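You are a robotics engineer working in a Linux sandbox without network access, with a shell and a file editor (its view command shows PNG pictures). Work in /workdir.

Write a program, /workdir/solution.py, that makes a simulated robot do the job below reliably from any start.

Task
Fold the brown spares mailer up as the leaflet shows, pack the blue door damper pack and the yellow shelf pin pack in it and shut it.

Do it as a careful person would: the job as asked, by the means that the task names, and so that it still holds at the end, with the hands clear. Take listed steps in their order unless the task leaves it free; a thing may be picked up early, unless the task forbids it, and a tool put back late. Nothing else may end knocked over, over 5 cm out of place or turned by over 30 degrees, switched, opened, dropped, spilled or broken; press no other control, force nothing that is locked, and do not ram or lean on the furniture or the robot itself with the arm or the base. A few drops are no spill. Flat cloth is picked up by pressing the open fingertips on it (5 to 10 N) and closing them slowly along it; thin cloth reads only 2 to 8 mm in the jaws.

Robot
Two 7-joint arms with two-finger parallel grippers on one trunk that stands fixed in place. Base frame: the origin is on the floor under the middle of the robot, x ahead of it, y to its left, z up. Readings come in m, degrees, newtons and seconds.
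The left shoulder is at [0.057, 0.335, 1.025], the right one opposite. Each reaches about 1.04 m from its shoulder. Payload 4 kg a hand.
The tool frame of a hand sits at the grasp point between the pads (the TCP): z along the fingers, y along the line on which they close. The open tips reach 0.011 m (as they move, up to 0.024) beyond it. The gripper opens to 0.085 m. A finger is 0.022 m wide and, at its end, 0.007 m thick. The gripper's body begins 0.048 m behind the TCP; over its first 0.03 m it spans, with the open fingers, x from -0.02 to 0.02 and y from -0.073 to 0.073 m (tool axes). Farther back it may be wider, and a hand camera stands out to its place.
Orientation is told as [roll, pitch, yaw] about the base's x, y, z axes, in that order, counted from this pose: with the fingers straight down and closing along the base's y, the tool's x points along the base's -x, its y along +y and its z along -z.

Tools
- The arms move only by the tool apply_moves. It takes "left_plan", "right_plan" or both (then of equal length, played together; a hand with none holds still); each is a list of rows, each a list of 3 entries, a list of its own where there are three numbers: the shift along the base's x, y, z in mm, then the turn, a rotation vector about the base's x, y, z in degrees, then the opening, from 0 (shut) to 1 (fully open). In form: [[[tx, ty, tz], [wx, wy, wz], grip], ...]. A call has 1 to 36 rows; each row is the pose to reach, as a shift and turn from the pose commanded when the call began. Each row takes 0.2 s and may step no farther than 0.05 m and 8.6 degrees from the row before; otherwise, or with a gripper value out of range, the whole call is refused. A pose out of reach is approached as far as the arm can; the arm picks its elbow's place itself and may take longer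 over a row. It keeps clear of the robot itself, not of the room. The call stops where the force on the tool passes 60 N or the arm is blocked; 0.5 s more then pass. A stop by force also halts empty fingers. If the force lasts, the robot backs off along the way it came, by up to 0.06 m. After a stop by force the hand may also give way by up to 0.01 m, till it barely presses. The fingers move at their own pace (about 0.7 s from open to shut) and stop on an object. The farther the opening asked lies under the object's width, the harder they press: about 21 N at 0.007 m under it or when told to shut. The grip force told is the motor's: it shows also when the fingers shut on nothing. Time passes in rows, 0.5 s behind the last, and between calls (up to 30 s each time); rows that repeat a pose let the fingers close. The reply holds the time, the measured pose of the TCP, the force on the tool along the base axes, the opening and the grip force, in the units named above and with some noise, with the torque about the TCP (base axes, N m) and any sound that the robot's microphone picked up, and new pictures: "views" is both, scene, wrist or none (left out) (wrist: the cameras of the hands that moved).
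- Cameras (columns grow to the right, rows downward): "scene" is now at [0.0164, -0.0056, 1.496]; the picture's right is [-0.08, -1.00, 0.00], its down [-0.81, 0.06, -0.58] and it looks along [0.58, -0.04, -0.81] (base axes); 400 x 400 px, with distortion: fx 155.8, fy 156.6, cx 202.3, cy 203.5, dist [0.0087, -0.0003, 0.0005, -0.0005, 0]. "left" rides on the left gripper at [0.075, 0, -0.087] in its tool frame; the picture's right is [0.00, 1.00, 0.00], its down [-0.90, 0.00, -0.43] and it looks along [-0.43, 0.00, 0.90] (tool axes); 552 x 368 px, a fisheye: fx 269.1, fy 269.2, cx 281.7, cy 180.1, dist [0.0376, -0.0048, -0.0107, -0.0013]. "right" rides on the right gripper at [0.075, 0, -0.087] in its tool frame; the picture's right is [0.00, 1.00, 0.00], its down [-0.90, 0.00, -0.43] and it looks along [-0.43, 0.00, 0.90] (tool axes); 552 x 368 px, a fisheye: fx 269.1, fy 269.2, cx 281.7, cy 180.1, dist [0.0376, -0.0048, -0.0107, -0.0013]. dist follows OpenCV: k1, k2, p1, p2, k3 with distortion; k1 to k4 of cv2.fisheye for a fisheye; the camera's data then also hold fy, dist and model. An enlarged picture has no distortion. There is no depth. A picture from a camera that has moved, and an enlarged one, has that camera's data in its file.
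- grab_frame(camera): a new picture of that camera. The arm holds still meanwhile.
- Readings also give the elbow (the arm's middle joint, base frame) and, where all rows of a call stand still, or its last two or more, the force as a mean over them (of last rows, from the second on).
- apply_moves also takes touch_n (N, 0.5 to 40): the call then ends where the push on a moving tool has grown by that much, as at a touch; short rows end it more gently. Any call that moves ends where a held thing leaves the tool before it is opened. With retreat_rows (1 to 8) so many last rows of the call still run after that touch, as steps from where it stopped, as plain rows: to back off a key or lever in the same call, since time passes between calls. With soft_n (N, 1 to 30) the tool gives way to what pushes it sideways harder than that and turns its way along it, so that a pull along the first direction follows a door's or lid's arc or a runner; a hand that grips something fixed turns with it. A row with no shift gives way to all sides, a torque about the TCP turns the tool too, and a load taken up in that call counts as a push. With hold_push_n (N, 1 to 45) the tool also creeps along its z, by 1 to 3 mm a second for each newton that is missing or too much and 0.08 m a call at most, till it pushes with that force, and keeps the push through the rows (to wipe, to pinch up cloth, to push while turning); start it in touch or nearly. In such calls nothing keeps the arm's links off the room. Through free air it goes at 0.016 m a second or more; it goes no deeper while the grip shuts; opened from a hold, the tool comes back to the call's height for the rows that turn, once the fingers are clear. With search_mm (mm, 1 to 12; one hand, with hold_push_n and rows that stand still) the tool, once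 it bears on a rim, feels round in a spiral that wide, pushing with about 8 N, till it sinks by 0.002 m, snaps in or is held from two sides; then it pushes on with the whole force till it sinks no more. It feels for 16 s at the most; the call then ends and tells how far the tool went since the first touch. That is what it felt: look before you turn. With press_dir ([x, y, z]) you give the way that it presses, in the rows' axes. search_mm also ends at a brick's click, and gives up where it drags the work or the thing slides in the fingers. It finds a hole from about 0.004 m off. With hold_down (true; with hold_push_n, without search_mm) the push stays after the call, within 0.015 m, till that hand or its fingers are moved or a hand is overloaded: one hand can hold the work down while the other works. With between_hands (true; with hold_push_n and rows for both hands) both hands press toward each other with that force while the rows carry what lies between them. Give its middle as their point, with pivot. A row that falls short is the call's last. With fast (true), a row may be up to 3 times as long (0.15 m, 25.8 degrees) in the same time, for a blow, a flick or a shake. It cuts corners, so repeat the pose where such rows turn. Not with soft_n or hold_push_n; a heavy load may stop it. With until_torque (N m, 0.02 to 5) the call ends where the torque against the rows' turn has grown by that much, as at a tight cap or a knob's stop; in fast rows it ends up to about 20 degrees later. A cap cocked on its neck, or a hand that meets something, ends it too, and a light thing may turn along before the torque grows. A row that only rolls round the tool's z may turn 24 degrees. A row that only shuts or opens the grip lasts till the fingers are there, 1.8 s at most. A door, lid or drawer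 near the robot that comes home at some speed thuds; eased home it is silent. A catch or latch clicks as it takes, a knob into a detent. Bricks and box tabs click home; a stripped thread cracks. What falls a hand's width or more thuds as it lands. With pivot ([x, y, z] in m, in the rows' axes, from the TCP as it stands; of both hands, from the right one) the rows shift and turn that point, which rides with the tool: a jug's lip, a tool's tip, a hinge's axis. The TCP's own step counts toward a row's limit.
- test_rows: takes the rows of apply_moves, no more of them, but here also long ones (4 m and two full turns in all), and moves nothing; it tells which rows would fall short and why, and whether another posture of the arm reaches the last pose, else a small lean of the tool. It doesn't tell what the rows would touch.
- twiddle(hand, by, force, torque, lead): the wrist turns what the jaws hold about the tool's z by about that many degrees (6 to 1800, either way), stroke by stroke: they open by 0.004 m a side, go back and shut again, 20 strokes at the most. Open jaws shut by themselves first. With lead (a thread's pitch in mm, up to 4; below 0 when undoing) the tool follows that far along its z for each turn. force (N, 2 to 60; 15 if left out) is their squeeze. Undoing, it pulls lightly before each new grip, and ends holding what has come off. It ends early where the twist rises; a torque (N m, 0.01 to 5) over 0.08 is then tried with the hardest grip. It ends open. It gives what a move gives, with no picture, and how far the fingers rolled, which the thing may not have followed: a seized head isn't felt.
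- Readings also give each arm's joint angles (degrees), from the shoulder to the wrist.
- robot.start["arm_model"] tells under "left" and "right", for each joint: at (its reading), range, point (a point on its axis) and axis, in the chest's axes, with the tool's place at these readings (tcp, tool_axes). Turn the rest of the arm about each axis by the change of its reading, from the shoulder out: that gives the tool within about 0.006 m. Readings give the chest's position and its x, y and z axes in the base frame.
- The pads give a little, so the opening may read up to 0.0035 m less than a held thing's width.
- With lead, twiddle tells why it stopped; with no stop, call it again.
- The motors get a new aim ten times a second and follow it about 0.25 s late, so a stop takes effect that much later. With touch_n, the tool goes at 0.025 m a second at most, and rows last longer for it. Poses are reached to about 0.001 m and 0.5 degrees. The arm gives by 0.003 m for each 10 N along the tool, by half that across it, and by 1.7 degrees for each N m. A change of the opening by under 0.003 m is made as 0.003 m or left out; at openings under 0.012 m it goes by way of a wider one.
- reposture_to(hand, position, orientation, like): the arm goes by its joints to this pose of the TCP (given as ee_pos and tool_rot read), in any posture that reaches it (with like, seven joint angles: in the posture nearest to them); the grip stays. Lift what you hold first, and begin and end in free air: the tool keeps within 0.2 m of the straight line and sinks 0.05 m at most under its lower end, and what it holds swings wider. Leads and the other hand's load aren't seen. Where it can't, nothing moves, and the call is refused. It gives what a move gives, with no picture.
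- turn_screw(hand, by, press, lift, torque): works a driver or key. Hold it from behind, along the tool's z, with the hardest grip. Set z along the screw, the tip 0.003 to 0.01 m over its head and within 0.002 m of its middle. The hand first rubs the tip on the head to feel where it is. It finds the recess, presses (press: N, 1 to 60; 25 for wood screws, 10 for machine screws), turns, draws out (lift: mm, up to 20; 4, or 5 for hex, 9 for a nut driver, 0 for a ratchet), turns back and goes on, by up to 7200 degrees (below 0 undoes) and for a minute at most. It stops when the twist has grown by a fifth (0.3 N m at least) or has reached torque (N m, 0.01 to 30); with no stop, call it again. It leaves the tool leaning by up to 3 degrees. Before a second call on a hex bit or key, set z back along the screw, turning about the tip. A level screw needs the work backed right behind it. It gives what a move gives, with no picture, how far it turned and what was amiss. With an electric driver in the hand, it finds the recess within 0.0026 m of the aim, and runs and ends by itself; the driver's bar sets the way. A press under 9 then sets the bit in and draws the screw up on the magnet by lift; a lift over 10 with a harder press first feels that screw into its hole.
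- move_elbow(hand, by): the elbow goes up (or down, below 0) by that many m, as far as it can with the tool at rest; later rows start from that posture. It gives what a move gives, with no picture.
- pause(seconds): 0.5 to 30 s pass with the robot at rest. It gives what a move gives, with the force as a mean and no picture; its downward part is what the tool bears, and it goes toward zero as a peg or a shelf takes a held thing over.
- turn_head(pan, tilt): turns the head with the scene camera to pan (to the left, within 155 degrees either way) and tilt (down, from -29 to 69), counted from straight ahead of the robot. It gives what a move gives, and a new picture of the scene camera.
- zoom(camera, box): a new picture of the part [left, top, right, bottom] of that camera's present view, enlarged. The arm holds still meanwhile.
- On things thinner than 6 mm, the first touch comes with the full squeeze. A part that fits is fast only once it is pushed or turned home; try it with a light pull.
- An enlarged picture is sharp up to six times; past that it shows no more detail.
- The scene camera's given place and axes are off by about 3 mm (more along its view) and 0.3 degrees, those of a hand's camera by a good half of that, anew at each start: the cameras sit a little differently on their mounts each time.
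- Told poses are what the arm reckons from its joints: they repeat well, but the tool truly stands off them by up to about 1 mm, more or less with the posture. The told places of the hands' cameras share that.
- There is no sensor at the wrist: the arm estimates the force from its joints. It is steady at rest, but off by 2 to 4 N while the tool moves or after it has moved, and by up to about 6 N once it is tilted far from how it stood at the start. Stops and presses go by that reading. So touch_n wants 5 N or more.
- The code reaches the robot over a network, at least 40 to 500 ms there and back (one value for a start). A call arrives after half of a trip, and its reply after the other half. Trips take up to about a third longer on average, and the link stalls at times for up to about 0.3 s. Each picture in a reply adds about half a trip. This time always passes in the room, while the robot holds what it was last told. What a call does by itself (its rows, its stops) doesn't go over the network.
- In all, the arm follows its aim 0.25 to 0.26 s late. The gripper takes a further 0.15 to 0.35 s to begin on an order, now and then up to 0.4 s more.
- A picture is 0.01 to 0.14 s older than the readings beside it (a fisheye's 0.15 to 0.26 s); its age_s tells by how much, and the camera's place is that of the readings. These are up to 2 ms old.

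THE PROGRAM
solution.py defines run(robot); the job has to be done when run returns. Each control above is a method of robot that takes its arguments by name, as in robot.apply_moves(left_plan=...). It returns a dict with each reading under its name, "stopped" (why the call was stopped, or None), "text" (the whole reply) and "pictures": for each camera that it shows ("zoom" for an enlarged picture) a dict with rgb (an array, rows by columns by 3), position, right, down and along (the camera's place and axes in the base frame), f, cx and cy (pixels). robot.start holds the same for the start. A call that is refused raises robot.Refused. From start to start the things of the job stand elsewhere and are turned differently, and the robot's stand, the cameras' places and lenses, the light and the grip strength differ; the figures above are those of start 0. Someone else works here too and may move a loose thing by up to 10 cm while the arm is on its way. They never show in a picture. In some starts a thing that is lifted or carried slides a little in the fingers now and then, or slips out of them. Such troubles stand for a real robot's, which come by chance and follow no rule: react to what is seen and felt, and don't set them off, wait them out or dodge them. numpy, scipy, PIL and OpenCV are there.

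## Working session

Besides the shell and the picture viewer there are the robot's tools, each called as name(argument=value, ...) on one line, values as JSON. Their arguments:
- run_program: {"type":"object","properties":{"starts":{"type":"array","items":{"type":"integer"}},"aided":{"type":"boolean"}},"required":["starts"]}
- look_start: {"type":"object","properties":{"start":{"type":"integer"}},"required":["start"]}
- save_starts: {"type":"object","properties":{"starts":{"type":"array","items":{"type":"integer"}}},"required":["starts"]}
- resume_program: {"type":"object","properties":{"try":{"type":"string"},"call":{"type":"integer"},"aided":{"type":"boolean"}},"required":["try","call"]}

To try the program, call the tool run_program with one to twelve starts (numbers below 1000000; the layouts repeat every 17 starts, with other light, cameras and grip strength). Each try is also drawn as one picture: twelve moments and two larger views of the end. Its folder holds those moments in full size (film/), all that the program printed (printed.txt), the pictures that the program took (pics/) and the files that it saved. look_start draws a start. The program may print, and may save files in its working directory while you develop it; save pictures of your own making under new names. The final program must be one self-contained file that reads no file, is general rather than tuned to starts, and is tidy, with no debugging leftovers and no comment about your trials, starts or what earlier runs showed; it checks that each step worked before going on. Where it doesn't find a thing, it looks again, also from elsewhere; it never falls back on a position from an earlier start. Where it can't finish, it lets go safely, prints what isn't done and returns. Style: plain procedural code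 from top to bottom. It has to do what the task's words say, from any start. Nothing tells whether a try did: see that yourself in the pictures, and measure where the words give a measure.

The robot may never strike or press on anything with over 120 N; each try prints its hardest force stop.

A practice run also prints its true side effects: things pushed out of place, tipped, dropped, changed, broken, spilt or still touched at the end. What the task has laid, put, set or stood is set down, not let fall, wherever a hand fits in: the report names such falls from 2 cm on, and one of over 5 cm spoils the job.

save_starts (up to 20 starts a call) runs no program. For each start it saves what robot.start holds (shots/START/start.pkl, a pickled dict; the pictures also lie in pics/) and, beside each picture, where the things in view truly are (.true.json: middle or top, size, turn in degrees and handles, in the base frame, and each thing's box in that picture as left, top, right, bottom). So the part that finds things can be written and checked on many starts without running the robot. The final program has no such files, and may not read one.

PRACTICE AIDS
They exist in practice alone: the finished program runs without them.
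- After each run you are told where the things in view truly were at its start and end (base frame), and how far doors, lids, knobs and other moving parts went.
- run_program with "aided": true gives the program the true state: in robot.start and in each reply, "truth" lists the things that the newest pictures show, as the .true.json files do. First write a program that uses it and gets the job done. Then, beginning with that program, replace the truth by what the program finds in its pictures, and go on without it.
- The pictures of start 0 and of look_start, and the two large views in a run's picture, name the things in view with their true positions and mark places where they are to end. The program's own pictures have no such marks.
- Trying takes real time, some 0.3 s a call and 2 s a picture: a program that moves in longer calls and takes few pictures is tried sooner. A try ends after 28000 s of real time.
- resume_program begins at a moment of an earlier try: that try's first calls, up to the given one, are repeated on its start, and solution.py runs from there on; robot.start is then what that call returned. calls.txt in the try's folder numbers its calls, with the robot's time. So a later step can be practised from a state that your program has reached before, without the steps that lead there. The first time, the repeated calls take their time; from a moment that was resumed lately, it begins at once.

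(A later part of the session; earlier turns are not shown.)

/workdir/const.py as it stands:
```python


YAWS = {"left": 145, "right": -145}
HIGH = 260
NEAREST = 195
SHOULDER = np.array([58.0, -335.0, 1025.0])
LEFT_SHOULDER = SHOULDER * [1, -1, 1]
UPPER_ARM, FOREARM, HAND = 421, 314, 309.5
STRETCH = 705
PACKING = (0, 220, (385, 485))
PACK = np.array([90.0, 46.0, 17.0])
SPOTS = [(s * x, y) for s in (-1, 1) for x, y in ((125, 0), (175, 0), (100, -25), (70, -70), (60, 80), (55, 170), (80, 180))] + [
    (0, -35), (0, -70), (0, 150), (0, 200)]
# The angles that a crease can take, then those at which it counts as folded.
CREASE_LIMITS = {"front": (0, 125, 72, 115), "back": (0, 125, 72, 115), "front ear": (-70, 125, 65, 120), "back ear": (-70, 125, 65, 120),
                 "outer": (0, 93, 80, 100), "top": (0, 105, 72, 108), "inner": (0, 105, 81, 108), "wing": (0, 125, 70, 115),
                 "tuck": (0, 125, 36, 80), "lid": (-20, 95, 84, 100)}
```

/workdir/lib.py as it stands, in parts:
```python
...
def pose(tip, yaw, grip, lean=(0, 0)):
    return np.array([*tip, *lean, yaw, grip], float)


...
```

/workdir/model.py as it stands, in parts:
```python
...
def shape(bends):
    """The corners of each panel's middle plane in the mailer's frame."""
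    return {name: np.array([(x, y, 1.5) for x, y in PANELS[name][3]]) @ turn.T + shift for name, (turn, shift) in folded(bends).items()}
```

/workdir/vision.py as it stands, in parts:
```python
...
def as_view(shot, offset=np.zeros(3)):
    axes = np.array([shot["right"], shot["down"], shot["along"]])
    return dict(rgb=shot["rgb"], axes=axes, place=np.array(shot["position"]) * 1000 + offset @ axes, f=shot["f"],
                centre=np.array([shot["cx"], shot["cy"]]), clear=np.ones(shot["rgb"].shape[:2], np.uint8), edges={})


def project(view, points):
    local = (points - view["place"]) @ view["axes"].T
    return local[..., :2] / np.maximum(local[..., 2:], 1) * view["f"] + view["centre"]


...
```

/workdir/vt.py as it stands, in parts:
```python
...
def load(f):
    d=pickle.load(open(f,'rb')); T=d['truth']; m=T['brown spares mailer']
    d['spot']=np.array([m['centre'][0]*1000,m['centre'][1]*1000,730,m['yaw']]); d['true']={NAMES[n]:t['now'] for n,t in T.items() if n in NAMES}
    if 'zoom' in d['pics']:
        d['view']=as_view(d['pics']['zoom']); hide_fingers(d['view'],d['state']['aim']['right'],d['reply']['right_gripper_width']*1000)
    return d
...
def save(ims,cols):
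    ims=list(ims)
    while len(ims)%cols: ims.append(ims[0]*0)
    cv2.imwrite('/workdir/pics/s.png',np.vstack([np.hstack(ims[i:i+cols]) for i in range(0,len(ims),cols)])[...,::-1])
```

run_program(starts=[20,21,25,26,27,34], aided=true)

```text
start 20: the program ran to its end; ended at 1030 s after 373 calls; force stops 0; side effects: none; picture: runs/036_start20/film.png
truly, at the start (base frame, m): brown spares mailer middle [0.582, -0.048, 0.731], turned -16.0 degrees; blue door damper pack middle [0.83, 0.078, 0.738], turned -4.0 degrees; brown spares mailer inside top [0.583, -0.044, 0.733], turned -16.0 degrees; yellow shelf pin pack middle [0.82, -0.178, 0.738], turned 151.0 degrees; mailer leaflet middle [0.55, 0.233, 0.987], turned 0.0 degrees; brown spares mailer left lid wing middle [0.528, 0.145, 0.731], turned to 0.0 degrees (shut 90.0, open 0.0); brown spares mailer left back ear middle [0.494, 0.064, 0.731], turned to 0.0 degrees (shut 90.0, open 0.0); brown spares mailer front wall middle [0.559, -0.131, 0.731], turned to 0.0 degrees (shut 90.0, open 0.0); brown spares mailer left inner wall middle [0.401, 0.003, 0.731], turned to 0.0 degrees (shut 90.0, open 0.0); brown spares mailer left wall top middle [0.432, -0.006, 0.731], turned to 0.0 degrees (shut 90.0, open 0.0); brown spares mailer left front ear middle [0.449, -0.099, 0.731], turned to -0.0 degrees (shut 90.0, open 0.0); brown spares mailer left outer wall middle [0.464, -0.015, 0.731], turned to -0.0 degrees (shut 90.0, open 0.0); brown spares mailer lid middle [0.628, 0.116, 0.731], turned to -0.0 degrees (shut 90.0, open 0.0); brown spares mailer back wall middle [0.605, 0.035, 0.731], turned to -0.0 degrees (shut 90.0, open 0.0); brown spares mailer right front ear middle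 [0.67, -0.16, 0.731], turned to -0.0 degrees (shut 90.0, open 0.0); brown spares mailer tuck flap middle [0.65, 0.194, 0.731], turned to -0.0 degrees (shut 90.0, open 0.0)
truly, at the end (base frame, m): brown spares mailer middle [0.464, -0.082, 0.731], turned 2.0 degrees; blue door damper pack middle [0.42, -0.08, 0.741], turned -90.0 degrees; brown spares mailer inside top [0.464, -0.078, 0.733], turned 2.0 degrees; yellow shelf pin pack middle [0.822, -0.181, 0.738], turned 155.0 degrees; brown spares mailer tuck flap middle [0.463, -0.04, 0.918], turned to 49.3 degrees (shut 90.0, open 0.0); brown spares mailer lid middle [0.462, -0.023, 0.845], turned to -3.0 degrees (shut 90.0, open 0.0); brown spares mailer left lid wing middle [0.381, -0.047, 0.847], turned to 89.8 degrees (shut 90.0, open 0.0); brown spares mailer right lid wing middle [0.546, -0.043, 0.847], turned to 87.5 degrees (shut 90.0, open 0.0); mailer leaflet middle [0.55, 0.233, 0.987], turned 0.0 degrees; brown spares mailer back wall middle [0.463, -0.026, 0.761], turned to 90.1 degrees (shut 90.0, open 0.0); brown spares mailer left wall top middle [0.374, -0.085, 0.79], turned to 93.2 degrees (shut 90.0, open 0.0); brown spares mailer left back ear middle [0.373, -0.053, 0.76], turned to 89.5 degrees (shut 90.0, open 0.0); brown spares mailer left inner wall middle [0.378, -0.085, 0.761], turned to 86.1 degrees (shut 90.0, open 0.0); brown spares mailer left outer wall middle [0.371, -0.085, 0.761], turned to 89.5 degrees (shut 90.0, open 0.0); brown spares mailer right wall top middle [0.554, -0.08, 0.79], turned to 93.3 degrees (shut 90.0, open 0.0); brown spares mailer right back ear middle [0.553, -0.048, 0.76], turned to 89.5 degrees (shut 90.0, open 0.0)
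truly, parts that move: brown spares mailer left lid wing turns from 90 (shut) to 0 (open) degrees: 0 at the start, 0 to 172 on the way, 89.8 at the end; brown spares mailer left back ear turns from 90 (shut) to 0 (open) degrees: 0 at the start, -78.8 to 171.5 on the way, 89.5 at the end; brown spares mailer front wall turns from 90 (shut) to 0 (open) degrees: 0 at the start, 0 to 165.7 on the way, 90.1 at the end; brown spares mailer left inner wall turns from 90 (shut) to 0 (open) degrees: 0 at the start, 0 to 108.5 on the way, 86.1 at the end; brown spares mailer left wall top turns from 90 (shut) to 0 (open) degrees: 0 at the start, -0.4 to 99.3 on the way, 93.2 at the end; brown spares mailer left front ear turns from 90 (shut) to 0 (open) degrees: -0 at the start, -78.8 to 162.7 on the way, 89.5 at the end; brown spares mailer left outer wall turns from 90 (shut) to 0 (open) degrees: -0 at the start, -0 to 90.5 on the way, 89.5 at the end; brown spares mailer lid turns from 90 (shut) to 0 (open) degrees: -0 at the start, -16.8 to 0.6 on the way, -3 at the end
solution.py:307: RuntimeWarning: divide by zero encountered in divide
  u = np.clip((x / z * view["f"] + view["centre"][0] + 0.5) / scale - 0.5, 0, columns - 1)
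solution.py:308: RuntimeWarning: divide by zero encountered in divide
  v = np.clip((y / z * view["f"] + view["centre"][1] + 0.5) / scale - 0.5, 0, rows - 1) + direction * rows
Backing off: the yellow pack is not in the fingers
Backing off: the yellow pack is not in the fingers
Backing off: the yellow pack is not in the fingers
Stopped: the yellow pack does not get into the mailer. Not done: packing the yellow pack, shutting the lid

start 21: the program ran to its end; ended at 772 s after 285 calls; force stops 0; side effects: none; picture: runs/036_start21/film.png
truly, at the start (base frame, m): brown spares mailer middle [0.504, -0.046, 0.731], turned 13.0 degrees; blue door damper pack middle [0.808, -0.115, 0.738], turned 9.0 degrees; brown spares mailer inside top [0.503, -0.042, 0.733], turned 13.0 degrees; yellow shelf pin pack middle [0.727, 0.12, 0.738], turned 38.0 degrees; mailer leaflet middle [0.55, 0.334, 0.987], turned 0.0 degrees; brown spares mailer left front ear middle [0.412, -0.155, 0.731], turned to -0.0 degrees (shut 90.0, open 0.0); brown spares mailer front wall middle [0.524, -0.129, 0.731], turned to 0.0 degrees (shut 90.0, open 0.0); brown spares mailer tuck flap middle [0.447, 0.199, 0.731], turned to -0.0 degrees (shut 90.0, open 0.0); brown spares mailer lid middle [0.465, 0.12, 0.731], turned to -0.0 degrees (shut 90.0, open 0.0); brown spares mailer left lid wing middle [0.364, 0.097, 0.731], turned to 0.0 degrees (shut 90.0, open 0.0); brown spares mailer left outer wall middle [0.385, -0.074, 0.731], turned to -0.0 degrees (shut 90.0, open 0.0); brown spares mailer right front ear middle [0.635, -0.102, 0.731], turned to -0.0 degrees (shut 90.0, open 0.0); brown spares mailer left wall top middle [0.353, -0.082, 0.731], turned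 to 0.0 degrees (shut 90.0, open 0.0); brown spares mailer back wall middle [0.484, 0.038, 0.731], turned to -0.0 degrees (shut 90.0, open 0.0); brown spares mailer right lid wing middle [0.566, 0.145, 0.731], turned to 0.0 degrees (shut 90.0, open 0.0); brown spares mailer left inner wall middle [0.321, -0.089, 0.731], turned to 0.0 degrees (shut 90.0, open 0.0)
truly, at the end (base frame, m): brown spares mailer middle [0.386, 0.022, 0.731], turned 0.0 degrees; brown spares mailer inside top [0.386, 0.026, 0.733], turned 0.0 degrees; yellow shelf pin pack middle [0.405, 0.028, 0.741], turned -90.0 degrees; brown spares mailer back wall middle [0.386, 0.078, 0.761], turned to 90.9 degrees (shut 90.0, open 0.0); brown spares mailer left wall top middle [0.296, 0.021, 0.79], turned to 93.2 degrees (shut 90.0, open 0.0); brown spares mailer lid middle [0.386, 0.023, 0.788], turned to 91.5 degrees (shut 90.0, open 0.0); brown spares mailer left back ear middle [0.296, 0.052, 0.759], turned to 89.5 degrees (shut 90.0, open 0.0); brown spares mailer left lid wing middle [0.304, 0.022, 0.767], turned to 89.8 degrees (shut 90.0, open 0.0); brown spares mailer right wall top middle [0.477, 0.023, 0.791], turned to 80.6 degrees (shut 90.0, open 0.0); brown spares mailer left inner wall middle [0.3, 0.021, 0.761], turned to 86.1 degrees (shut 90.0, open 0.0); brown spares mailer left outer wall middle [0.293, 0.021, 0.761], turned to 89.5 degrees (shut 90.0, open 0.0); brown spares mailer front wall middle [0.387, -0.035, 0.761], turned to 89.5 degrees (shut 90.0, open 0.0); brown spares mailer tuck flap middle [0.387, -0.032, 0.76], turned to 88.1 degrees (shut 90.0, open 0.0); brown spares mailer right back ear middle [0.476, 0.054, 0.759], turned to 89.5 degrees (shut 90.0,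 open 0.0); brown spares mailer right lid wing middle [0.469, 0.023, 0.767], turned to 89.0 degrees (shut 90.0, open 0.0); brown spares mailer left front ear middle [0.297, -0.011, 0.76], turned to 89.5 degrees (shut 90.0, open 0.0)
truly, parts that move: brown spares mailer left front ear turns from 90 (shut) to 0 (open) degrees: -0 at the start, -78.8 to 165.3 on the way, 89.5 at the end; brown spares mailer front wall turns from 90 (shut) to 0 (open) degrees: 0 at the start, 0 to 166.5 on the way, 89.5 at the end; brown spares mailer tuck flap turns from 90 (shut) to 0 (open) degrees: -0 at the start, -0.3 to 109.9 on the way, 88.1 at the end; brown spares mailer lid turns from 90 (shut) to 0 (open) degrees: -0 at the start, -17.1 to 91.5 on the way, 91.5 at the end; brown spares mailer left lid wing turns from 90 (shut) to 0 (open) degrees: 0 at the start, 0 to 172 on the way, 89.8 at the end; brown spares mailer left outer wall turns from 90 (shut) to 0 (open) degrees: -0 at the start, -0 to 90.5 on the way, 89.5 at the end; brown spares mailer right front ear turns from 90 (shut) to 0 (open) degrees: -0 at the start, -78.8 to 168.6 on the way, 89.5 at the end; brown spares mailer left wall top turns from 90 (shut) to 0 (open) degrees: 0 at the start, -0.4 to 99.2 on the way, 93.2 at the end
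The mailer is folded, packed and shut.

start 25: the program ran to its end; ended at 843 s after 290 calls; force stops 0; side effects: none; picture: runs/036_start25/film.png
truly, at the start (base frame, m): brown spares mailer middle [0.599, 0.074, 0.731], turned 17.0 degrees; blue door damper pack middle [0.819, -0.108, 0.738], turned -114.0 degrees; brown spares mailer inside top [0.598, 0.078, 0.733], turned 17.0 degrees; yellow shelf pin pack middle [0.895, 0.111, 0.738], turned 84.0 degrees; mailer leaflet middle [0.6, 0.333, 0.987], turned 0.0 degrees; brown spares mailer lid middle [0.548, 0.237, 0.731], turned to -0.0 degrees (shut 90.0, open 0.0); brown spares mailer tuck flap middle [0.524, 0.314, 0.731], turned to -0.0 degrees (shut 90.0, open 0.0); brown spares mailer left lid wing middle [0.449, 0.207, 0.731], turned to 0.0 degrees (shut 90.0, open 0.0); brown spares mailer back wall middle [0.573, 0.156, 0.731], turned to -0.0 degrees (shut 90.0, open 0.0); brown spares mailer right lid wing middle [0.647, 0.269, 0.731], turned to 0.0 degrees (shut 90.0, open 0.0); brown spares mailer left back ear middle [0.464, 0.121, 0.731], turned to 0.0 degrees (shut 90.0, open 0.0); brown spares mailer right back ear middle [0.683, 0.189, 0.731], turned to 0.0 degrees (shut 90.0, open 0.0); brown spares mailer left outer wall middle [0.482, 0.037, 0.731], turned to -0.0 degrees (shut 90.0, open 0.0); brown spares mailer left wall top middle [0.45, 0.028, 0.731], turned to 0.0 degrees (shut 90.0, open 0.0); brown spares mailer left front ear middle [0.515, -0.041, 0.731], turned to -0.0 degrees (shut 90.0, open 0.0); brown spares mailer right outer wall middle [0.716, 0.111, 0.731], turned to -0.0 degrees (shut 90.0, open 0.0)
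truly, at the end (base frame, m): brown spares mailer middle [0.485, 0.014, 0.731], turned -1.0 degrees; blue door damper pack middle [0.441, 0.02, 0.741], turned -93.0 degrees; brown spares mailer inside top [0.485, 0.018, 0.733], turned -1.0 degrees; yellow shelf pin pack middle [0.505, 0.018, 0.741], turned 89.0 degrees; brown spares mailer back wall middle [0.487, 0.07, 0.761], turned to 91.2 degrees (shut 90.0, open 0.0); brown spares mailer left wall top middle [0.395, 0.016, 0.791], turned to 88.2 degrees (shut 90.0, open 0.0); brown spares mailer lid middle [0.485, 0.015, 0.788], turned to 91.2 degrees (shut 90.0, open 0.0); brown spares mailer left back ear middle [0.396, 0.047, 0.759], turned to 89.5 degrees (shut 90.0, open 0.0); mailer leaflet middle [0.6, 0.333, 0.987], turned 0.0 degrees; brown spares mailer left lid wing middle [0.404, 0.016, 0.767], turned to 90.7 degrees (shut 90.0, open 0.0); brown spares mailer right wall top middle [0.576, 0.012, 0.791], turned to 84.5 degrees (shut 90.0, open 0.0); brown spares mailer left inner wall middle [0.399, 0.016, 0.762], turned to 91.1 degrees (shut 90.0, open 0.0); brown spares mailer left outer wall middle [0.392, 0.016, 0.761], turned to 89.5 degrees (shut 90.0, open 0.0); brown spares mailer front wall middle [0.484, -0.043, 0.761], turned to 89.2 degrees (shut 90.0, open 0.0); brown spares mailer tuck flap middle [0.484, -0.04, 0.76], turned to 88.4 degrees (shut 90.0, open 0.0); brown spares mailer right lid wing middle [0.568, 0.013, 0.767], turned to 89.0 degrees (shut 90.0, open 0.0)
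truly, parts that move: brown spares mailer lid turns from 90 (shut) to 0 (open) degrees: -0 at the start, -16.6 to 91.2 on the way, 91.2 at the end; brown spares mailer tuck flap turns from 90 (shut) to 0 (open) degrees: -0 at the start, -0.9 to 108.4 on the way, 88.4 at the end; brown spares mailer left lid wing turns from 90 (shut) to 0 (open) degrees: 0 at the start, 0 to 172 on the way, 90.7 at the end; brown spares mailer back wall turns from 90 (shut) to 0 (open) degrees: -0 at the start, -0 to 162.7 on the way, 91.2 at the end; brown spares mailer right lid wing turns from 90 (shut) to 0 (open) degrees: 0 at the start, 0 to 166 on the way, 89 at the end; brown spares mailer left back ear turns from 90 (shut) to 0 (open) degrees: 0 at the start, -78.8 to 172 on the way, 89.5 at the end; brown spares mailer right back ear turns from 90 (shut) to 0 (open) degrees: 0 at the start, -78.8 to 157.4 on the way, 89.5 at the end; brown spares mailer left outer wall turns from 90 (shut) to 0 (open) degrees: -0 at the start, -0 to 90.5 on the way, 89.5 at the end
The mailer is folded, packed and shut.

start 26: the program ran to its end; ended at 490 s after 193 calls; force stops 0; side effects: none; picture: runs/036_start26/film.png
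truly, at the start (base frame, m): brown spares mailer middle [0.606, 0.016, 0.731], turned 73.0 degrees; blue door damper pack middle [0.826, -0.081, 0.738], turned 34.0 degrees; brown spares mailer inside top [0.603, 0.017, 0.733], turned 73.0 degrees; yellow shelf pin pack middle [0.908, 0.029, 0.738], turned -155.0 degrees; mailer leaflet middle [0.65, 0.384, 0.987], turned 0.0 degrees; brown spares mailer right lid wing middle [0.473, 0.166, 0.731], turned to 0.0 degrees (shut 90.0, open 0.0); brown spares mailer right back ear middle [0.559, 0.151, 0.731], turned to 0.0 degrees (shut 90.0, open 0.0); brown spares mailer left inner wall middle [0.551, -0.164, 0.731], turned to -0.0 degrees (shut 90.0, open 0.0); brown spares mailer lid middle [0.443, 0.066, 0.731], turned to -0.0 degrees (shut 90.0, open 0.0); brown spares mailer back wall middle [0.524, 0.041, 0.731], turned to -0.0 degrees (shut 90.0, open 0.0); brown spares mailer right outer wall middle [0.642, 0.134, 0.731], turned to -0.0 degrees (shut 90.0, open 0.0); brown spares mailer left wall top middle [0.561, -0.133, 0.731], turned to -0.0 degrees (shut 90.0, open 0.0); brown spares mailer right wall top middle [0.652, 0.165, 0.731], turned to 0.0 degrees (shut 90.0, open 0.0); brown spares mailer right inner wall middle [0.662, 0.196, 0.731], turned to 0.0 degrees (shut 90.0, open 0.0); brown spares mailer left outer wall middle [0.57, -0.101, 0.731], turned to -0.0 degrees (shut 90.0, open 0.0); brown spares mailer tuck flap middle [0.366, 0.09, 0.731], turned to -0.0 degrees (shut 90.0, open 0.0)
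truly, at the end (base frame, m): brown spares mailer middle [0.504, 0.004, 0.731], turned 90.0 degrees; blue door damper pack middle [0.826, -0.081, 0.738], turned 34.0 degrees; brown spares mailer inside top [0.5, 0.004, 0.733], turned 90.0 degrees; yellow shelf pin pack middle [0.908, 0.029, 0.738], turned -155.0 degrees; brown spares mailer left lid wing middle [0.443, -0.1, 0.846], turned to 0.0 degrees (shut 90.0, open 0.0); brown spares mailer left wall top middle [0.504, -0.086, 0.791], turned to 79.8 degrees (shut 90.0, open 0.0); brown spares mailer left inner wall middle [0.504, -0.083, 0.763], turned to 99.4 degrees (shut 90.0, open 0.0); brown spares mailer left front ear middle [0.535, -0.086, 0.76], turned to 89.5 degrees (shut 90.0, open 0.0); brown spares mailer left outer wall middle [0.504, -0.09, 0.761], turned to 89.6 degrees (shut 90.0, open 0.0); brown spares mailer lid middle [0.443, 0.004, 0.845], turned to -3.1 degrees (shut 90.0, open 0.0); brown spares mailer tuck flap middle [0.438, 0.004, 0.926], turned to 1.1 degrees (shut 90.0, open 0.0); brown spares mailer left back ear middle [0.472, -0.086, 0.76], turned to 89.5 degrees (shut 90.0, open 0.0); brown spares mailer front wall middle [0.561, 0.004, 0.761], turned to 90.3 degrees (shut 90.0, open 0.0); brown spares mailer right lid wing middle [0.444, 0.108, 0.846], turned to 1.4 degrees (shut 90.0, open 0.0); brown spares mailer back wall middle [0.447, 0.004, 0.761], turned to 89.2 degrees (shut 90.0, open 0.0); brown spares mailer right wall top middle [0.505, 0.094, 0.791], turned to 88.7 degrees (shut 90.0, open 0.0)
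truly, parts that move: brown spares mailer right lid wing turns from 90 (shut) to 0 (open) degrees: 0 at the start, 0 to 4.9 on the way, 1.4 at the end; brown spares mailer right back ear turns from 90 (shut) to 0 (open) degrees: 0 at the start, -78.8 to 160.7 on the way, 89.5 at the end; brown spares mailer left inner wall turns from 90 (shut) to 0 (open) degrees: -0 at the start, -0 to 109.4 on the way, 99.4 at the end; brown spares mailer lid turns from 90 (shut) to 0 (open) degrees: -0 at the start, -16.7 to 0.6 on the way, -3.1 at the end; brown spares mailer back wall turns from 90 (shut) to 0 (open) degrees: -0 at the start, -0 to 162.8 on the way, 89.2 at the end; brown spares mailer right outer wall turns from 90 (shut) to 0 (open) degrees: -0 at the start, -0 to 90.4 on the way, 89.5 at the end; brown spares mailer left wall top turns from 90 (shut) to 0 (open) degrees: -0 at the start, -0.4 to 99.4 on the way, 79.8 at the end; brown spares mailer right wall top turns from 90 (shut) to 0 (open) degrees: 0 at the start, -0.5 to 99.6 on the way, 88.7 at the end
Stopped: the mailer is not seen clearly. Not done: the left side wall, the left lid wing, the right lid wing, the tuck flap, packing the blue pack, packing the yellow pack, shutting the lid

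start 27: the program ran to its end; ended at 569 s after 182 calls; force stops 0; side effects: spares box was dropped, not set down; picture: runs/036_start27/film.png
truly, at the start (base frame, m): brown spares mailer middle [0.556, -0.113, 0.731], turned -2.0 degrees; blue door damper pack middle [0.831, -0.011, 0.738], turned -137.0 degrees; brown spares mailer inside top [0.556, -0.109, 0.733], turned -2.0 degrees; yellow shelf pin pack middle [0.851, 0.165, 0.738], turned -56.0 degrees; mailer leaflet middle [0.55, 0.333, 0.987], turned 0.0 degrees; brown spares mailer front wall middle [0.552, -0.198, 0.731], turned to -0.0 degrees (shut 90.0, open 0.0); brown spares mailer right front ear middle [0.667, -0.202, 0.731], turned to -0.0 degrees (shut 90.0, open 0.0); brown spares mailer left front ear middle [0.438, -0.193, 0.731], turned to -0.0 degrees (shut 90.0, open 0.0); brown spares mailer right outer wall middle [0.679, -0.118, 0.731], turned to -0.0 degrees (shut 90.0, open 0.0); brown spares mailer left outer wall middle [0.433, -0.108, 0.731], turned to -0.0 degrees (shut 90.0, open 0.0); brown spares mailer right wall top middle [0.712, -0.119, 0.731], turned to 0.0 degrees (shut 90.0, open 0.0); brown spares mailer left wall top middle [0.4, -0.107, 0.731], turned to 0.0 degrees (shut 90.0, open 0.0); brown spares mailer right inner wall middle [0.744, -0.12, 0.731], turned to 0.0 degrees (shut 90.0, open 0.0); brown spares mailer left inner wall middle [0.368, -0.105, 0.731], turned to 0.0 degrees (shut 90.0, open 0.0); brown spares mailer back wall middle [0.559, -0.027, 0.731], turned to -0.0 degrees (shut 90.0, open 0.0); brown spares mailer left lid wing middle [0.459, 0.062, 0.731], turned to 0.0 degrees (shut 90.0, open 0.0)
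truly, at the end (base frame, m): brown spares mailer middle [0.551, -0.108, 0.732], turned -99.0 degrees; blue door damper pack middle [0.847, 0.026, 0.738], turned -148.0 degrees; brown spares mailer inside top [0.555, -0.109, 0.733], turned -99.0 degrees; yellow shelf pin pack middle [0.851, 0.165, 0.738], turned -56.0 degrees; mailer leaflet middle [0.55, 0.333, 0.987], turned 0.0 degrees; brown spares mailer left front ear middle [0.495, 0.01, 0.76], turned to -44.2 degrees (shut 90.0, open 0.0); brown spares mailer left inner wall middle [0.581, 0.078, 0.732], turned to 0.1 degrees (shut 90.0, open 0.0); brown spares mailer left wall top middle [0.576, 0.046, 0.732], turned to 0.1 degrees (shut 90.0, open 0.0); brown spares mailer left outer wall middle [0.57, 0.014, 0.732], turned to 0.3 degrees (shut 90.0, open 0.0); brown spares mailer left back ear middle [0.653, -0.008, 0.732], turned to 0.3 degrees (shut 90.0, open 0.0); brown spares mailer front wall middle [0.495, -0.099, 0.761], turned to 90.0 degrees (shut 90.0, open 0.0); brown spares mailer left lid wing middle [0.737, -0.032, 0.732], turned to 0.7 degrees (shut 90.0, open 0.0); brown spares mailer back wall middle [0.636, -0.121, 0.732], turned to -0.0 degrees (shut 90.0, open 0.0); brown spares mailer lid middle [0.72, -0.134, 0.732], turned to 0.2 degrees (shut 90.0, open 0.0); brown spares mailer right front ear middle [0.462, -0.203, 0.76], turned to -44.2 degrees (shut 90.0, open 0.0); brown spares mailer right outer wall middle [0.532, -0.229, 0.732], turned to 0.2 degrees (shut 90.0, open 0.0)
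truly, parts that move: brown spares mailer front wall turns from 90 (shut) to 0 (open) degrees: -0 at the start, -0 to 166 on the way, 90 at the end; brown spares mailer right front ear turns from 90 (shut) to 0 (open) degrees: -0 at the start, -78.8 to -0 on the way, -44.2 at the end; brown spares mailer left front ear turns from 90 (shut) to 0 (open) degrees: -0 at the start, -78.8 to -0 on the way, -44.2 at the end; brown spares mailer right outer wall turns from 90 (shut) to 0 (open) degrees: -0 at the start, -0.1 to 0.5 on the way, 0.2 at the end; brown spares mailer left outer wall turns from 90 (shut) to 0 (open) degrees: -0 at the start, -0 to 0.3 on the way, 0.3 at the end; brown spares mailer right wall top turns from 90 (shut) to 0 (open) degrees: 0 at the start, -0.1 to 0.9 on the way, 0.9 at the end; brown spares mailer left wall top turns from 90 (shut) to 0 (open) degrees: 0 at the start, -0.4 to 0.1 on the way, 0.1 at the end; brown spares mailer right inner wall turns from 90 (shut) to 0 (open) degrees: 0 at the start, 0 to 1.1 on the way, 1 at the end
Stopped: the mailer is not seen clearly. Not done: the back wall, the left ears, the right ears, the right side wall, the left side wall, the left lid wing, the right lid wing, the tuck flap, packing the blue pack, packing the yellow pack, shutting the lid

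start 34: the program ran to its end; ended at 1049 s after 360 calls; force stops 0; side effects: none; picture: runs/036_start34/film.png
truly, at the start (base frame, m): brown spares mailer middle [0.6, -0.11, 0.731], turned 71.0 degrees; blue door damper pack middle [0.825, -0.097, 0.738], turned 65.0 degrees; brown spares mailer inside top [0.596, -0.109, 0.733], turned 71.0 degrees; yellow shelf pin pack middle [0.783, 0.115, 0.738], turned -158.0 degrees; mailer leaflet middle [0.539, 0.235, 0.987], turned 0.0 degrees; brown spares mailer left inner wall middle [0.538, -0.288, 0.731], turned to -0.0 degrees (shut 90.0, open 0.0); brown spares mailer left wall top middle [0.548, -0.257, 0.731], turned to -0.0 degrees (shut 90.0, open 0.0); brown spares mailer left outer wall middle [0.559, -0.226, 0.731], turned to -0.0 degrees (shut 90.0, open 0.0); brown spares mailer left front ear middle [0.642, -0.246, 0.731], turned to -0.0 degrees (shut 90.0, open 0.0); brown spares mailer left back ear middle [0.482, -0.19, 0.731], turned to 0.0 degrees (shut 90.0, open 0.0); brown spares mailer left lid wing middle [0.404, -0.151, 0.731], turned to 0.0 degrees (shut 90.0, open 0.0); brown spares mailer front wall middle [0.681, -0.138, 0.731], turned to 0.0 degrees (shut 90.0, open 0.0); brown spares mailer right lid wing middle [0.472, 0.044, 0.731], turned to 0.0 degrees (shut 90.0, open 0.0); brown spares mailer back wall middle [0.518, -0.082, 0.731], turned to -0.0 degrees (shut 90.0, open 0.0); brown spares mailer right back ear middle [0.558, 0.026, 0.731], turned to 0.0 degrees (shut 90.0, open 0.0); brown spares mailer lid middle [0.439, -0.054, 0.731], turned to -0.0 degrees (shut 90.0, open 0.0)
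truly, at the end (base frame, m): brown spares mailer middle [0.43, -0.087, 0.731], turned 0.0 degrees; blue door damper pack middle [0.389, -0.082, 0.741], turned -94.0 degrees; brown spares mailer inside top [0.43, -0.083, 0.733], turned 0.0 degrees; yellow shelf pin pack middle [0.783, 0.115, 0.738], turned -158.0 degrees; brown spares mailer tuck flap middle [0.43, -0.043, 0.918], turned to 50.3 degrees (shut 90.0, open 0.0); brown spares mailer right lid wing middle [0.513, -0.048, 0.847], turned to 87.9 degrees (shut 90.0, open 0.0); brown spares mailer lid middle [0.43, -0.027, 0.845], turned to -3.1 degrees (shut 90.0, open 0.0); brown spares mailer left lid wing middle [0.348, -0.049, 0.847], turned to 90.5 degrees (shut 90.0, open 0.0); mailer leaflet middle [0.539, 0.235, 0.987], turned 0.0 degrees; brown spares mailer right wall top middle [0.52, -0.086, 0.791], turned to 90.1 degrees (shut 90.0, open 0.0); brown spares mailer left wall top middle [0.34, -0.087, 0.791], turned to 86.4 degrees (shut 90.0, open 0.0); brown spares mailer back wall middle [0.43, -0.03, 0.761], turned to 89.9 degrees (shut 90.0, open 0.0); brown spares mailer right inner wall middle [0.516, -0.086, 0.761], turned to 89.2 degrees (shut 90.0, open 0.0); brown spares mailer front wall middle [0.43, -0.143, 0.761], turned to 90.2 degrees (shut 90.0, open 0.0); brown spares mailer right outer wall middle [0.524, -0.086, 0.761], turned to 89.5 degrees (shut 90.0, open 0.0); brown spares mailer right back ear middle [0.52, -0.055, 0.76], turned to 89.5 degrees (shut 90.0, open 0.0)
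truly, parts that move: brown spares mailer left inner wall turns from 90 (shut) to 0 (open) degrees: -0 at the start, -0 to 108.4 on the way, 92.9 at the end; brown spares mailer left wall top turns from 90 (shut) to 0 (open) degrees: -0 at the start, -0.4 to 99.5 on the way, 86.4 at the end; brown spares mailer left outer wall turns from 90 (shut) to 0 (open) degrees: -0 at the start, -0 to 90.5 on the way, 89.5 at the end; brown spares mailer left front ear turns from 90 (shut) to 0 (open) degrees: -0 at the start, -78.8 to 164.5 on the way, 89.5 at the end; brown spares mailer left back ear turns from 90 (shut) to 0 (open) degrees: 0 at the start, -78.8 to 166.9 on the way, 89.5 at the end; brown spares mailer left lid wing turns from 90 (shut) to 0 (open) degrees: 0 at the start, 0 to 172 on the way, 90.5 at the end; brown spares mailer front wall turns from 90 (shut) to 0 (open) degrees: 0 at the start, 0 to 166.3 on the way, 90.2 at the end; brown spares mailer right lid wing turns from 90 (shut) to 0 (open) degrees: 0 at the start, 0 to 168.2 on the way, 87.9 at the end
Backing off: stopped in row 2 (right hand): the arm was blocked (hand on something outside); the commanded pose is now the measured one
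Backing off: stopped in row 2 (right hand): the arm was blocked; the commanded pose is now the measured one
Backing off: stopped in row 2 (right hand): the arm was blocked (hand on something outside); the commanded pose is now the measured one
Backing off: stopped in row 2 (right hand): the arm was blocked (hand on something outside); the commanded pose is now the measured one
Backing off: stopped in row 2 (right hand): the arm was blocked (hand on something outside); the commanded pose is now the measured one
Backing off: stopped in row 2 (right hand): the arm was blocked (hand on something outside); the commanded pose is now the measured one
Backing off: stopped in row 2 (right hand): the arm was blocked (hand on something outside); the commanded pose is now the measured one
Backing off: stopped in row 2 (right hand): the arm was blocked (hand on something outside); the commanded pose is now the measured one
Backing off: stopped in row 2 (right hand): the arm was blocked (hand on something outside); the commanded pose is now the measured one
Stopped: the yellow pack does not get into the mailer. Not done: packing the yellow pack, shutting the lid
```

```bash
cd /workdir; cat > lg.sh <<'E'
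#!/bin/bash
# lg.sh RUN from to [width]
sed -n "$2,$3p" /workdir/runs/$1/log.txt | sed 's/; the commanded pose.*//; s/stopped in //' | cut -c1-${4:-170}
E
chmod +x lg.sh; cut -c1-130 runs/036_start27/looks.txt | sed -n 5,30p; grep -n "carry" runs/036_start27/log.txt | head -12 | cut -c1-260
```

```text
15 49s #5 survey/survey/look q1.10 [ 557 -113  730  358] err [ 0.8 -0.4 -0.5 -0.3] 
15 49s table 729.5 edge -230 ahead 545 offset [0.5 1.6 0.1] true edge -197
22 68s #6 bring/look q1.10 [ 533 -170  730  360] err [ 1.1 -1.  -0.5 -0.3] 
39 115s #7 look q1.15 [ 535 -170  730  360] err [ 0.5 -1.5 -0.5  0.3] front=99/99
46 136s #8 bring/look q0.89 [ 543 -134  730 -181] err [-0.7  1.5 -0.5 -0.2] 
53 156s #9 bring/look q0.87 [ 544 -116  730 -177] err [-0.5  0.5 -0.5 -0.3] 
62 185s #10 bring/look q0.97 [ 544 -119  730 -179] err [-0.6  1.6 -0.5  0.1] 
72 220s #11 bring/look q0.91 [ 545 -111  730 -176] err [-0.3  2.  -0.5  0.4] 
82 254s #12 bring/look q0.90 [ 548 -124  730 -182] err [-0.7  1.5 -0.5 -0.3] 
89 274s #13 bring/look q0.96 [ 550 -106  730  185] err [-0.3  0.9 -0.5 -0.2] 
98 303s #14 bring/look q0.91 [ 548 -123  730 -175] err [-0.6  1.8 -0.5 -0.1] 
108 339s #15 bring/look q1.00 [ 546 -117  730  183] err [-0.8  1.7 -0.5 -0.2] 
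118 374s #16 bring/look q0.92 [ 548 -119  730 -175] err [-0.5  2.1 -0.5  0. ] 
128 409s #17 bring/look q0.94 [ 549 -120  730 -175] err [-0.6  1.4 -0.5 -0.2] 
138 443s #18 bring/look q0.93 [ 548 -113  730 -175] err [-0.6  1.9 -0.5  0.1] 
148 477s #19 bring/look q0.96 [ 547 -108  730 -175] err [-0.2  1.1 -0.5  0.4] 
158 511s #20 bring/look q1.00 [ 553  -96  730 -178] err [ 0.1  1.7 -0.5  0.1] 
160 516s #21 bring/look q0.90 [ 553  -96  730 -178] err [-0.3  1.9 -0.5 -0.1] 
168 532s #22 bring/look q0.13 [ 591  -83  730 -190] err [-35.4 -31.8  -0.5 -90.6] 
173 546s #24 bring/look q0.36 [ 552 -108  730  261] err [ 0.   1.4 -0.5 -0.2] 
175 552s #25 bring/look q0.36 [ 553 -108  730  261] err [ 0.2  1.9 -0.5 -0. ] 
177 557s #26 bring/look q0.35 [ 553 -108  730  261] err [ 0.1  2.4 -0.5  0.1] 
179 562s #27 bring/look q0.37 [ 553 -108  730  261] err [ 0.2  2.  -0.5 -0.1] 
182 569s real 1715
40:40 124 bring/carry r[ 0 -56 20] F[0 -1 -1] w47  
41:41 125 bring/carry r[ 0 -56 28] F[-2 0 0] w3 FW=90 M=([534,-170,732],0,0) 
42:42 130 bring/carry r[25 73 26] F[1 -1 0] w3 M=([545,-151,732],165,0) 
43:43 132 bring/carry r[11 76 25] F[1 -1 -1] w3 M=([546,-150,732],-180,0) 
44:44 133 bring/carry r[ 0 -56 21] F[2 1 1] w47 BW=-1 M=([546,-152,743],-180,14) 
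47:47 146 bring/carry r[-1 -52 257] F[2 2 0] w44  
48:48 149 bring/carry r[ 1 -57 22] F[1 0 -1] w47  
49:49 150 bring/carry r[ 1 -57 28] F[1 0 0] w3 FW=90 M=([542,-133,732],179,0) 
50:50 151 bring/carry r[-1 -40 25] F[1 0 0] w3 FW=89 M=([544,-149,732],180,1) 
51:51 153 bring/carry r[ 0 -56 21] F[2 0 1] w47 BW=-2 FW=90 M=([545,-151,743],180,14) 
54:54 165 bring/carry r[ 0 -50 257] F[1 -1 -2] w44  
55:55 168 bring/carry r[ 0 -57 23] F[0 0 0] w47  
```

View /workdir/runs/036_start27/film.png

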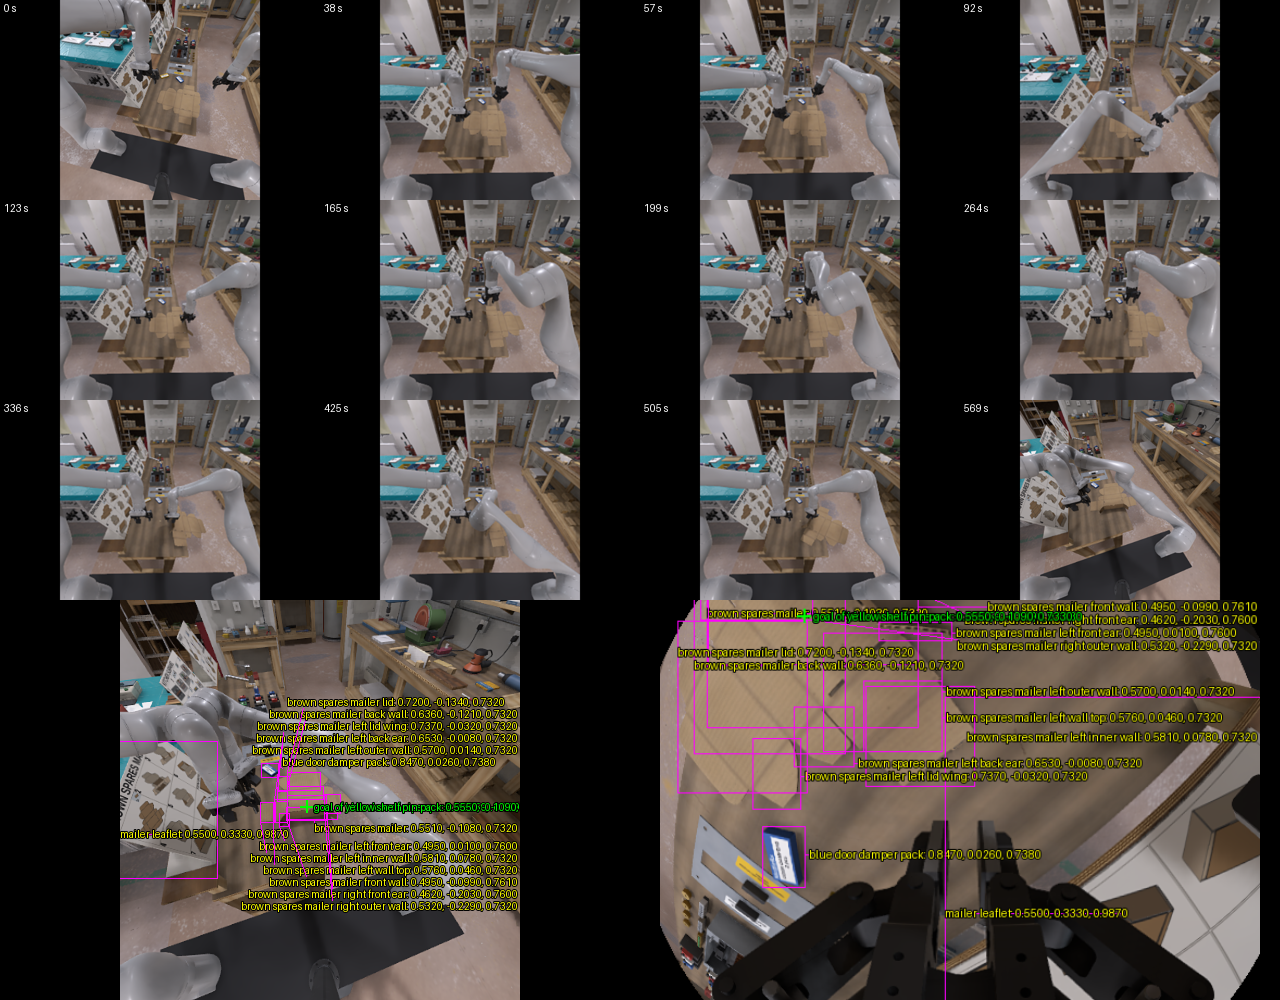

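```bash
cd /workdir && grep -h "true edge" runs/03[36]*/looks.txt | cut -c1-90; cat > t1.py <<'E'
exec(open('/workdir/vt.py').read())
d=pickle.load(open('runs/036_start27/look01.pkl','rb')); v=as_view(d['pics']['scene']); im=v['rgb'].copy()
for y,c in ((-197,(0,255,0)),(-230,(255,0,0))):
    for x in range(450,960,25):
        u,w=project(v,np.array([x,y,730.])).astype(int); cv2.circle(im,(u,w),1,c,-1)
d2=load('runs/036_start27/look06.pkl')
save([im,cv2.resize(d2['view']['rgb'],im.shape[1::-1])],2)
E
python3 t1.py
```

```text
15 48s table 730.1 edge -191 ahead 545 offset [ 0.5 -2.   1.1] true edge -196
15 48s table 730.0 edge -250 ahead 497 offset [-1.8 -1.  -1.1] true edge -244
15 45s table 729.9 edge -303 ahead 534 offset [-0.9 -0.7  0.7] true edge -297
15 48s table 731.0 edge -97 ahead 477 offset [1.6 1.4 0.8] true edge -96
15 47s table 730.1 edge -303 ahead 534 offset [-0.2 -1.2  0.7] true edge -297
15 48s table 729.9 edge -199 ahead 451 offset [0.7 2.6 0.4] true edge -196
15 52s table 729.7 edge -201 ahead 545 offset [0.3 2.  3. ] true edge -197
15 48s table 729.4 edge -146 ahead 541 offset [-0.2  1.8  3. ] true edge -146
15 49s table 729.5 edge -230 ahead 545 offset [0.5 1.6 0.1] true edge -197
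15 47s table 730.1 edge -306 ahead 496 offset [-1.1  0.7 -0.4] true edge -295
```

View /workdir/pics/s.png

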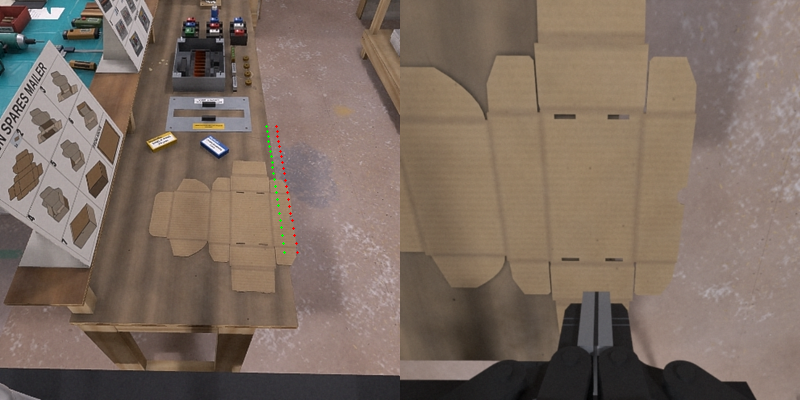

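```bash
cd /workdir && cut -c1-150 runs/036_start26/looks.txt | tail -12; grep -n "press_home" runs/036_start26/log.txt | cut -d: -f2- | cut -c1-150; echo; cut -c1-130 runs/036_start20/looks.txt | tail -22
```

```text
77 220s #12 bring/look q1.18 [502   2 729  90] err [ 0.3  1.  -0.6  0.2] 
92 265s #13 look q1.03 [502   2 729  90] err [ 0.3  1.  -0.6  0. ] fe-1=84/85 be-1=90/90
99 288s #14 bring/look q1.00 [502   3 729 -90] err [-0.8 -2.1 -0.6 -0. ] 
113 327s #15 look q1.01 [500   2 729 -90] err [-1.3 -2.5 -0.6 -0.2] fe+1=88/87 be+1=83/83
149 395s #16 look q0.89 [500   4 729 -90] err [-1.7 -0.6 -0.6 -0. ] o+1=90/90 t+1=90/89 i+1=90/91
156 417s #17 bring/look q0.93 [503   5 729  90] err [ 0.7  0.6 -0.6  0. ] 
182 464s #18 look q0.34 [503   4 729  90] err [ 0.2  0.9 -0.6  0.1] o-1=90/90 t-1=90/80 i-1=90/99
184 468s #19 look q0.34 [503   4 729  90] err [-0.3  1.3 -0.6  0.3] lid=-7/-3 o-1=90/90 t-1=90/80 i-1=90/99
186 474s #20 look q0.38 [503   4 729  90] err [-0.   1.1 -0.6  0.2] lid=-5/-3 o-1=90/90 t-1=90/80 i-1=90/99
188 479s #21 look q0.37 [503   4 729  90] err [-0.   1.3 -0.6  0.1] lid=-3/-3 o-1=90/90 t-1=90/80 i-1=90/99
190 483s #22 look q0.38 [503   3 729  90] err [-0.9  0.5 -0.6  0. ] lid=-5/-3 o-1=90/90 t-1=90/80 i-1=90/99
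193 490s real 1531
133 370 roll_side/press_home r[92 -25 11] F[-1 2 0] w14 RIW=100 RWT=79 
134 373 roll_side/press_home r[92 31 24] F[0 0 -2] w14 RIW=99 RWT=80 
135 375 roll_side/press_home r[93 30 25] F[1 1 -2] w10 RWT=81 heard: click, click
136 377 roll_side/press_home r[92 31 24] F[7 -8 31] w10 M=([502,-1,731],-90,0) 
137 378 roll_side/press_home r[92 31 24] F[8 -9 35] w10  
138 380 roll_side/press_home r[92 31 23] F[ 8 -11 39] w10 RIW=98 RWT=82 
139 381 roll_side/press_home r[92 32 21] F[10 -12 42] w10 RIW=97 RWT=84 
140 382 roll_side/press_home r[92 32 19] F[ 9 -11 42] w10 RIW=95 RWT=86 
141 383 roll_side/press_home r[92 32 18] F[10 -13 47] w10 RIW=92 RWT=88 
142 384 roll_side/press_home r[93 32 18] F[2 2 -1] w10 RIW=91 RWT=89 
143 386 roll_side/press_home r[92 31 16] F[-2 0 -1] w30 M=([502,-1,732],-90,0) 
144 389 roll_side/press_home r[92 -70 140] F[-2 2 -1] w30 M=([503,-1,732],-90,0) 
171 447 roll_side/press_home r[-92 -25 12] F[2 -1 -2] w14 LIW=101 LWT=78 
172 449 roll_side/press_home r[-92 30 24] F[3 -2 -2] w14 LIW=100 LWT=79 
173 451 roll_side/press_home r[-92 30 24] F[1 0 -2] w10 LIW=101 LWT=80 
174 453 roll_side/press_home r[-92 30 23] F[-5 7 32] w10 M=([507,2,731],90,0) heard: click, click
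175 454 roll_side/press_home r[-92 30 24] F[-1 2 13] w10  
176 456 roll_side/press_home r[-92 31 17] F[2 -3 0] w30 LIW=99 
177 457 roll_side/press_home r[-92 -14 72] F[0 1 -1] w30 M=([507,2,732],90,0) right hand out of reach, approached as far as the arm can: row 4 (row 4:

259 702s #29 pack_up/look q0.79 [465 -83 730   2] err [ 0.6 -1.1  0.1 -0.3] 
259 702s #29 pack_up/is_packed/<genexpr> blue m1.0 [420 -78  90  46] [ 0.   1.8 -0. ]
259 702s #29 pack_up/is_packed/<genexpr> blue m2.8 [422 -81  92  46] [ 2.5 -1.3  1.5]
261 710s #30 _run_module_as_main/pack_up/look_f yellow m0.5 [ 823 -181  -26   46] [ 1.   0.2 -0.6]
270 732s #31 pack_up/look q0.81 [464 -83 730   2] err [-0.2 -1.1  0.1 -0.4] 
272 740s #32 _run_module_as_main/pack_up/look_f yellow m0.6 [ 823 -182  -26   46] [ 1.3 -0.6 -0.6]
283 770s #33 pack_up/look q0.73 [463 -82 730   1] err [-0.9  0.3  0.1 -0.5] 
285 778s #34 _run_module_as_main/pack_up/look_f yellow m0.6 [ 823 -182  -26   46] [ 1.  -0.9 -0.6]
294 800s #35 pack_up/look q0.80 [464 -83 730   2] err [-0.  -1.2  0.1 -0.3] 
296 808s #36 _run_module_as_main/pack_up/look_f yellow m0.8 [ 822 -181  154   46] [ 0.2 -0.4 -0.8]
305 832s #37 pack_up/look q0.80 [464 -83 730   2] err [-0.  -1.2  0.1 -0.4] 
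307 840s #38 _run_module_as_main/pack_up/look_f yellow m0.5 [ 823 -181  155   46] [ 1.4 -0.3 -0.5]
318 869s #39 pack_up/look q0.72 [463 -82 730   2] err [-0.7  0.2  0.1 -0.5] 
320 878s #40 _run_module_as_main/pack_up/look_f yellow m0.7 [ 824 -182  154   46] [ 1.7 -1.2 -0.6]
331 906s #41 pack_up/look q0.73 [463 -82 730   2] err [-0.7  0.2  0.1 -0.5] 
333 914s #42 _run_module_as_main/pack_up/look_f yellow m0.5 [ 823 -181  154   46] [ 0.8  0.2 -0.6]
344 943s #43 pack_up/look q0.72 [463 -81 730   2] err [-0.6  0.9  0.1 -0.5] 
346 951s #44 _run_module_as_main/pack_up/look_f yellow m0.6 [ 823 -181  155   46] [ 1.  -0.  -0.4]
357 980s #45 pack_up/look q0.73 [463 -83 730   1] err [-1.4 -0.5  0.1 -0.8] 
359 988s #46 _run_module_as_main/pack_up/look_f yellow m0.5 [ 824 -181  155   46] [ 2.   0.1 -0.3]
370 1019s #47 pack_up/look q0.70 [463 -81 730   1] err [-0.6  0.9  0.1 -0.8] 
373 1030s real 2644
```

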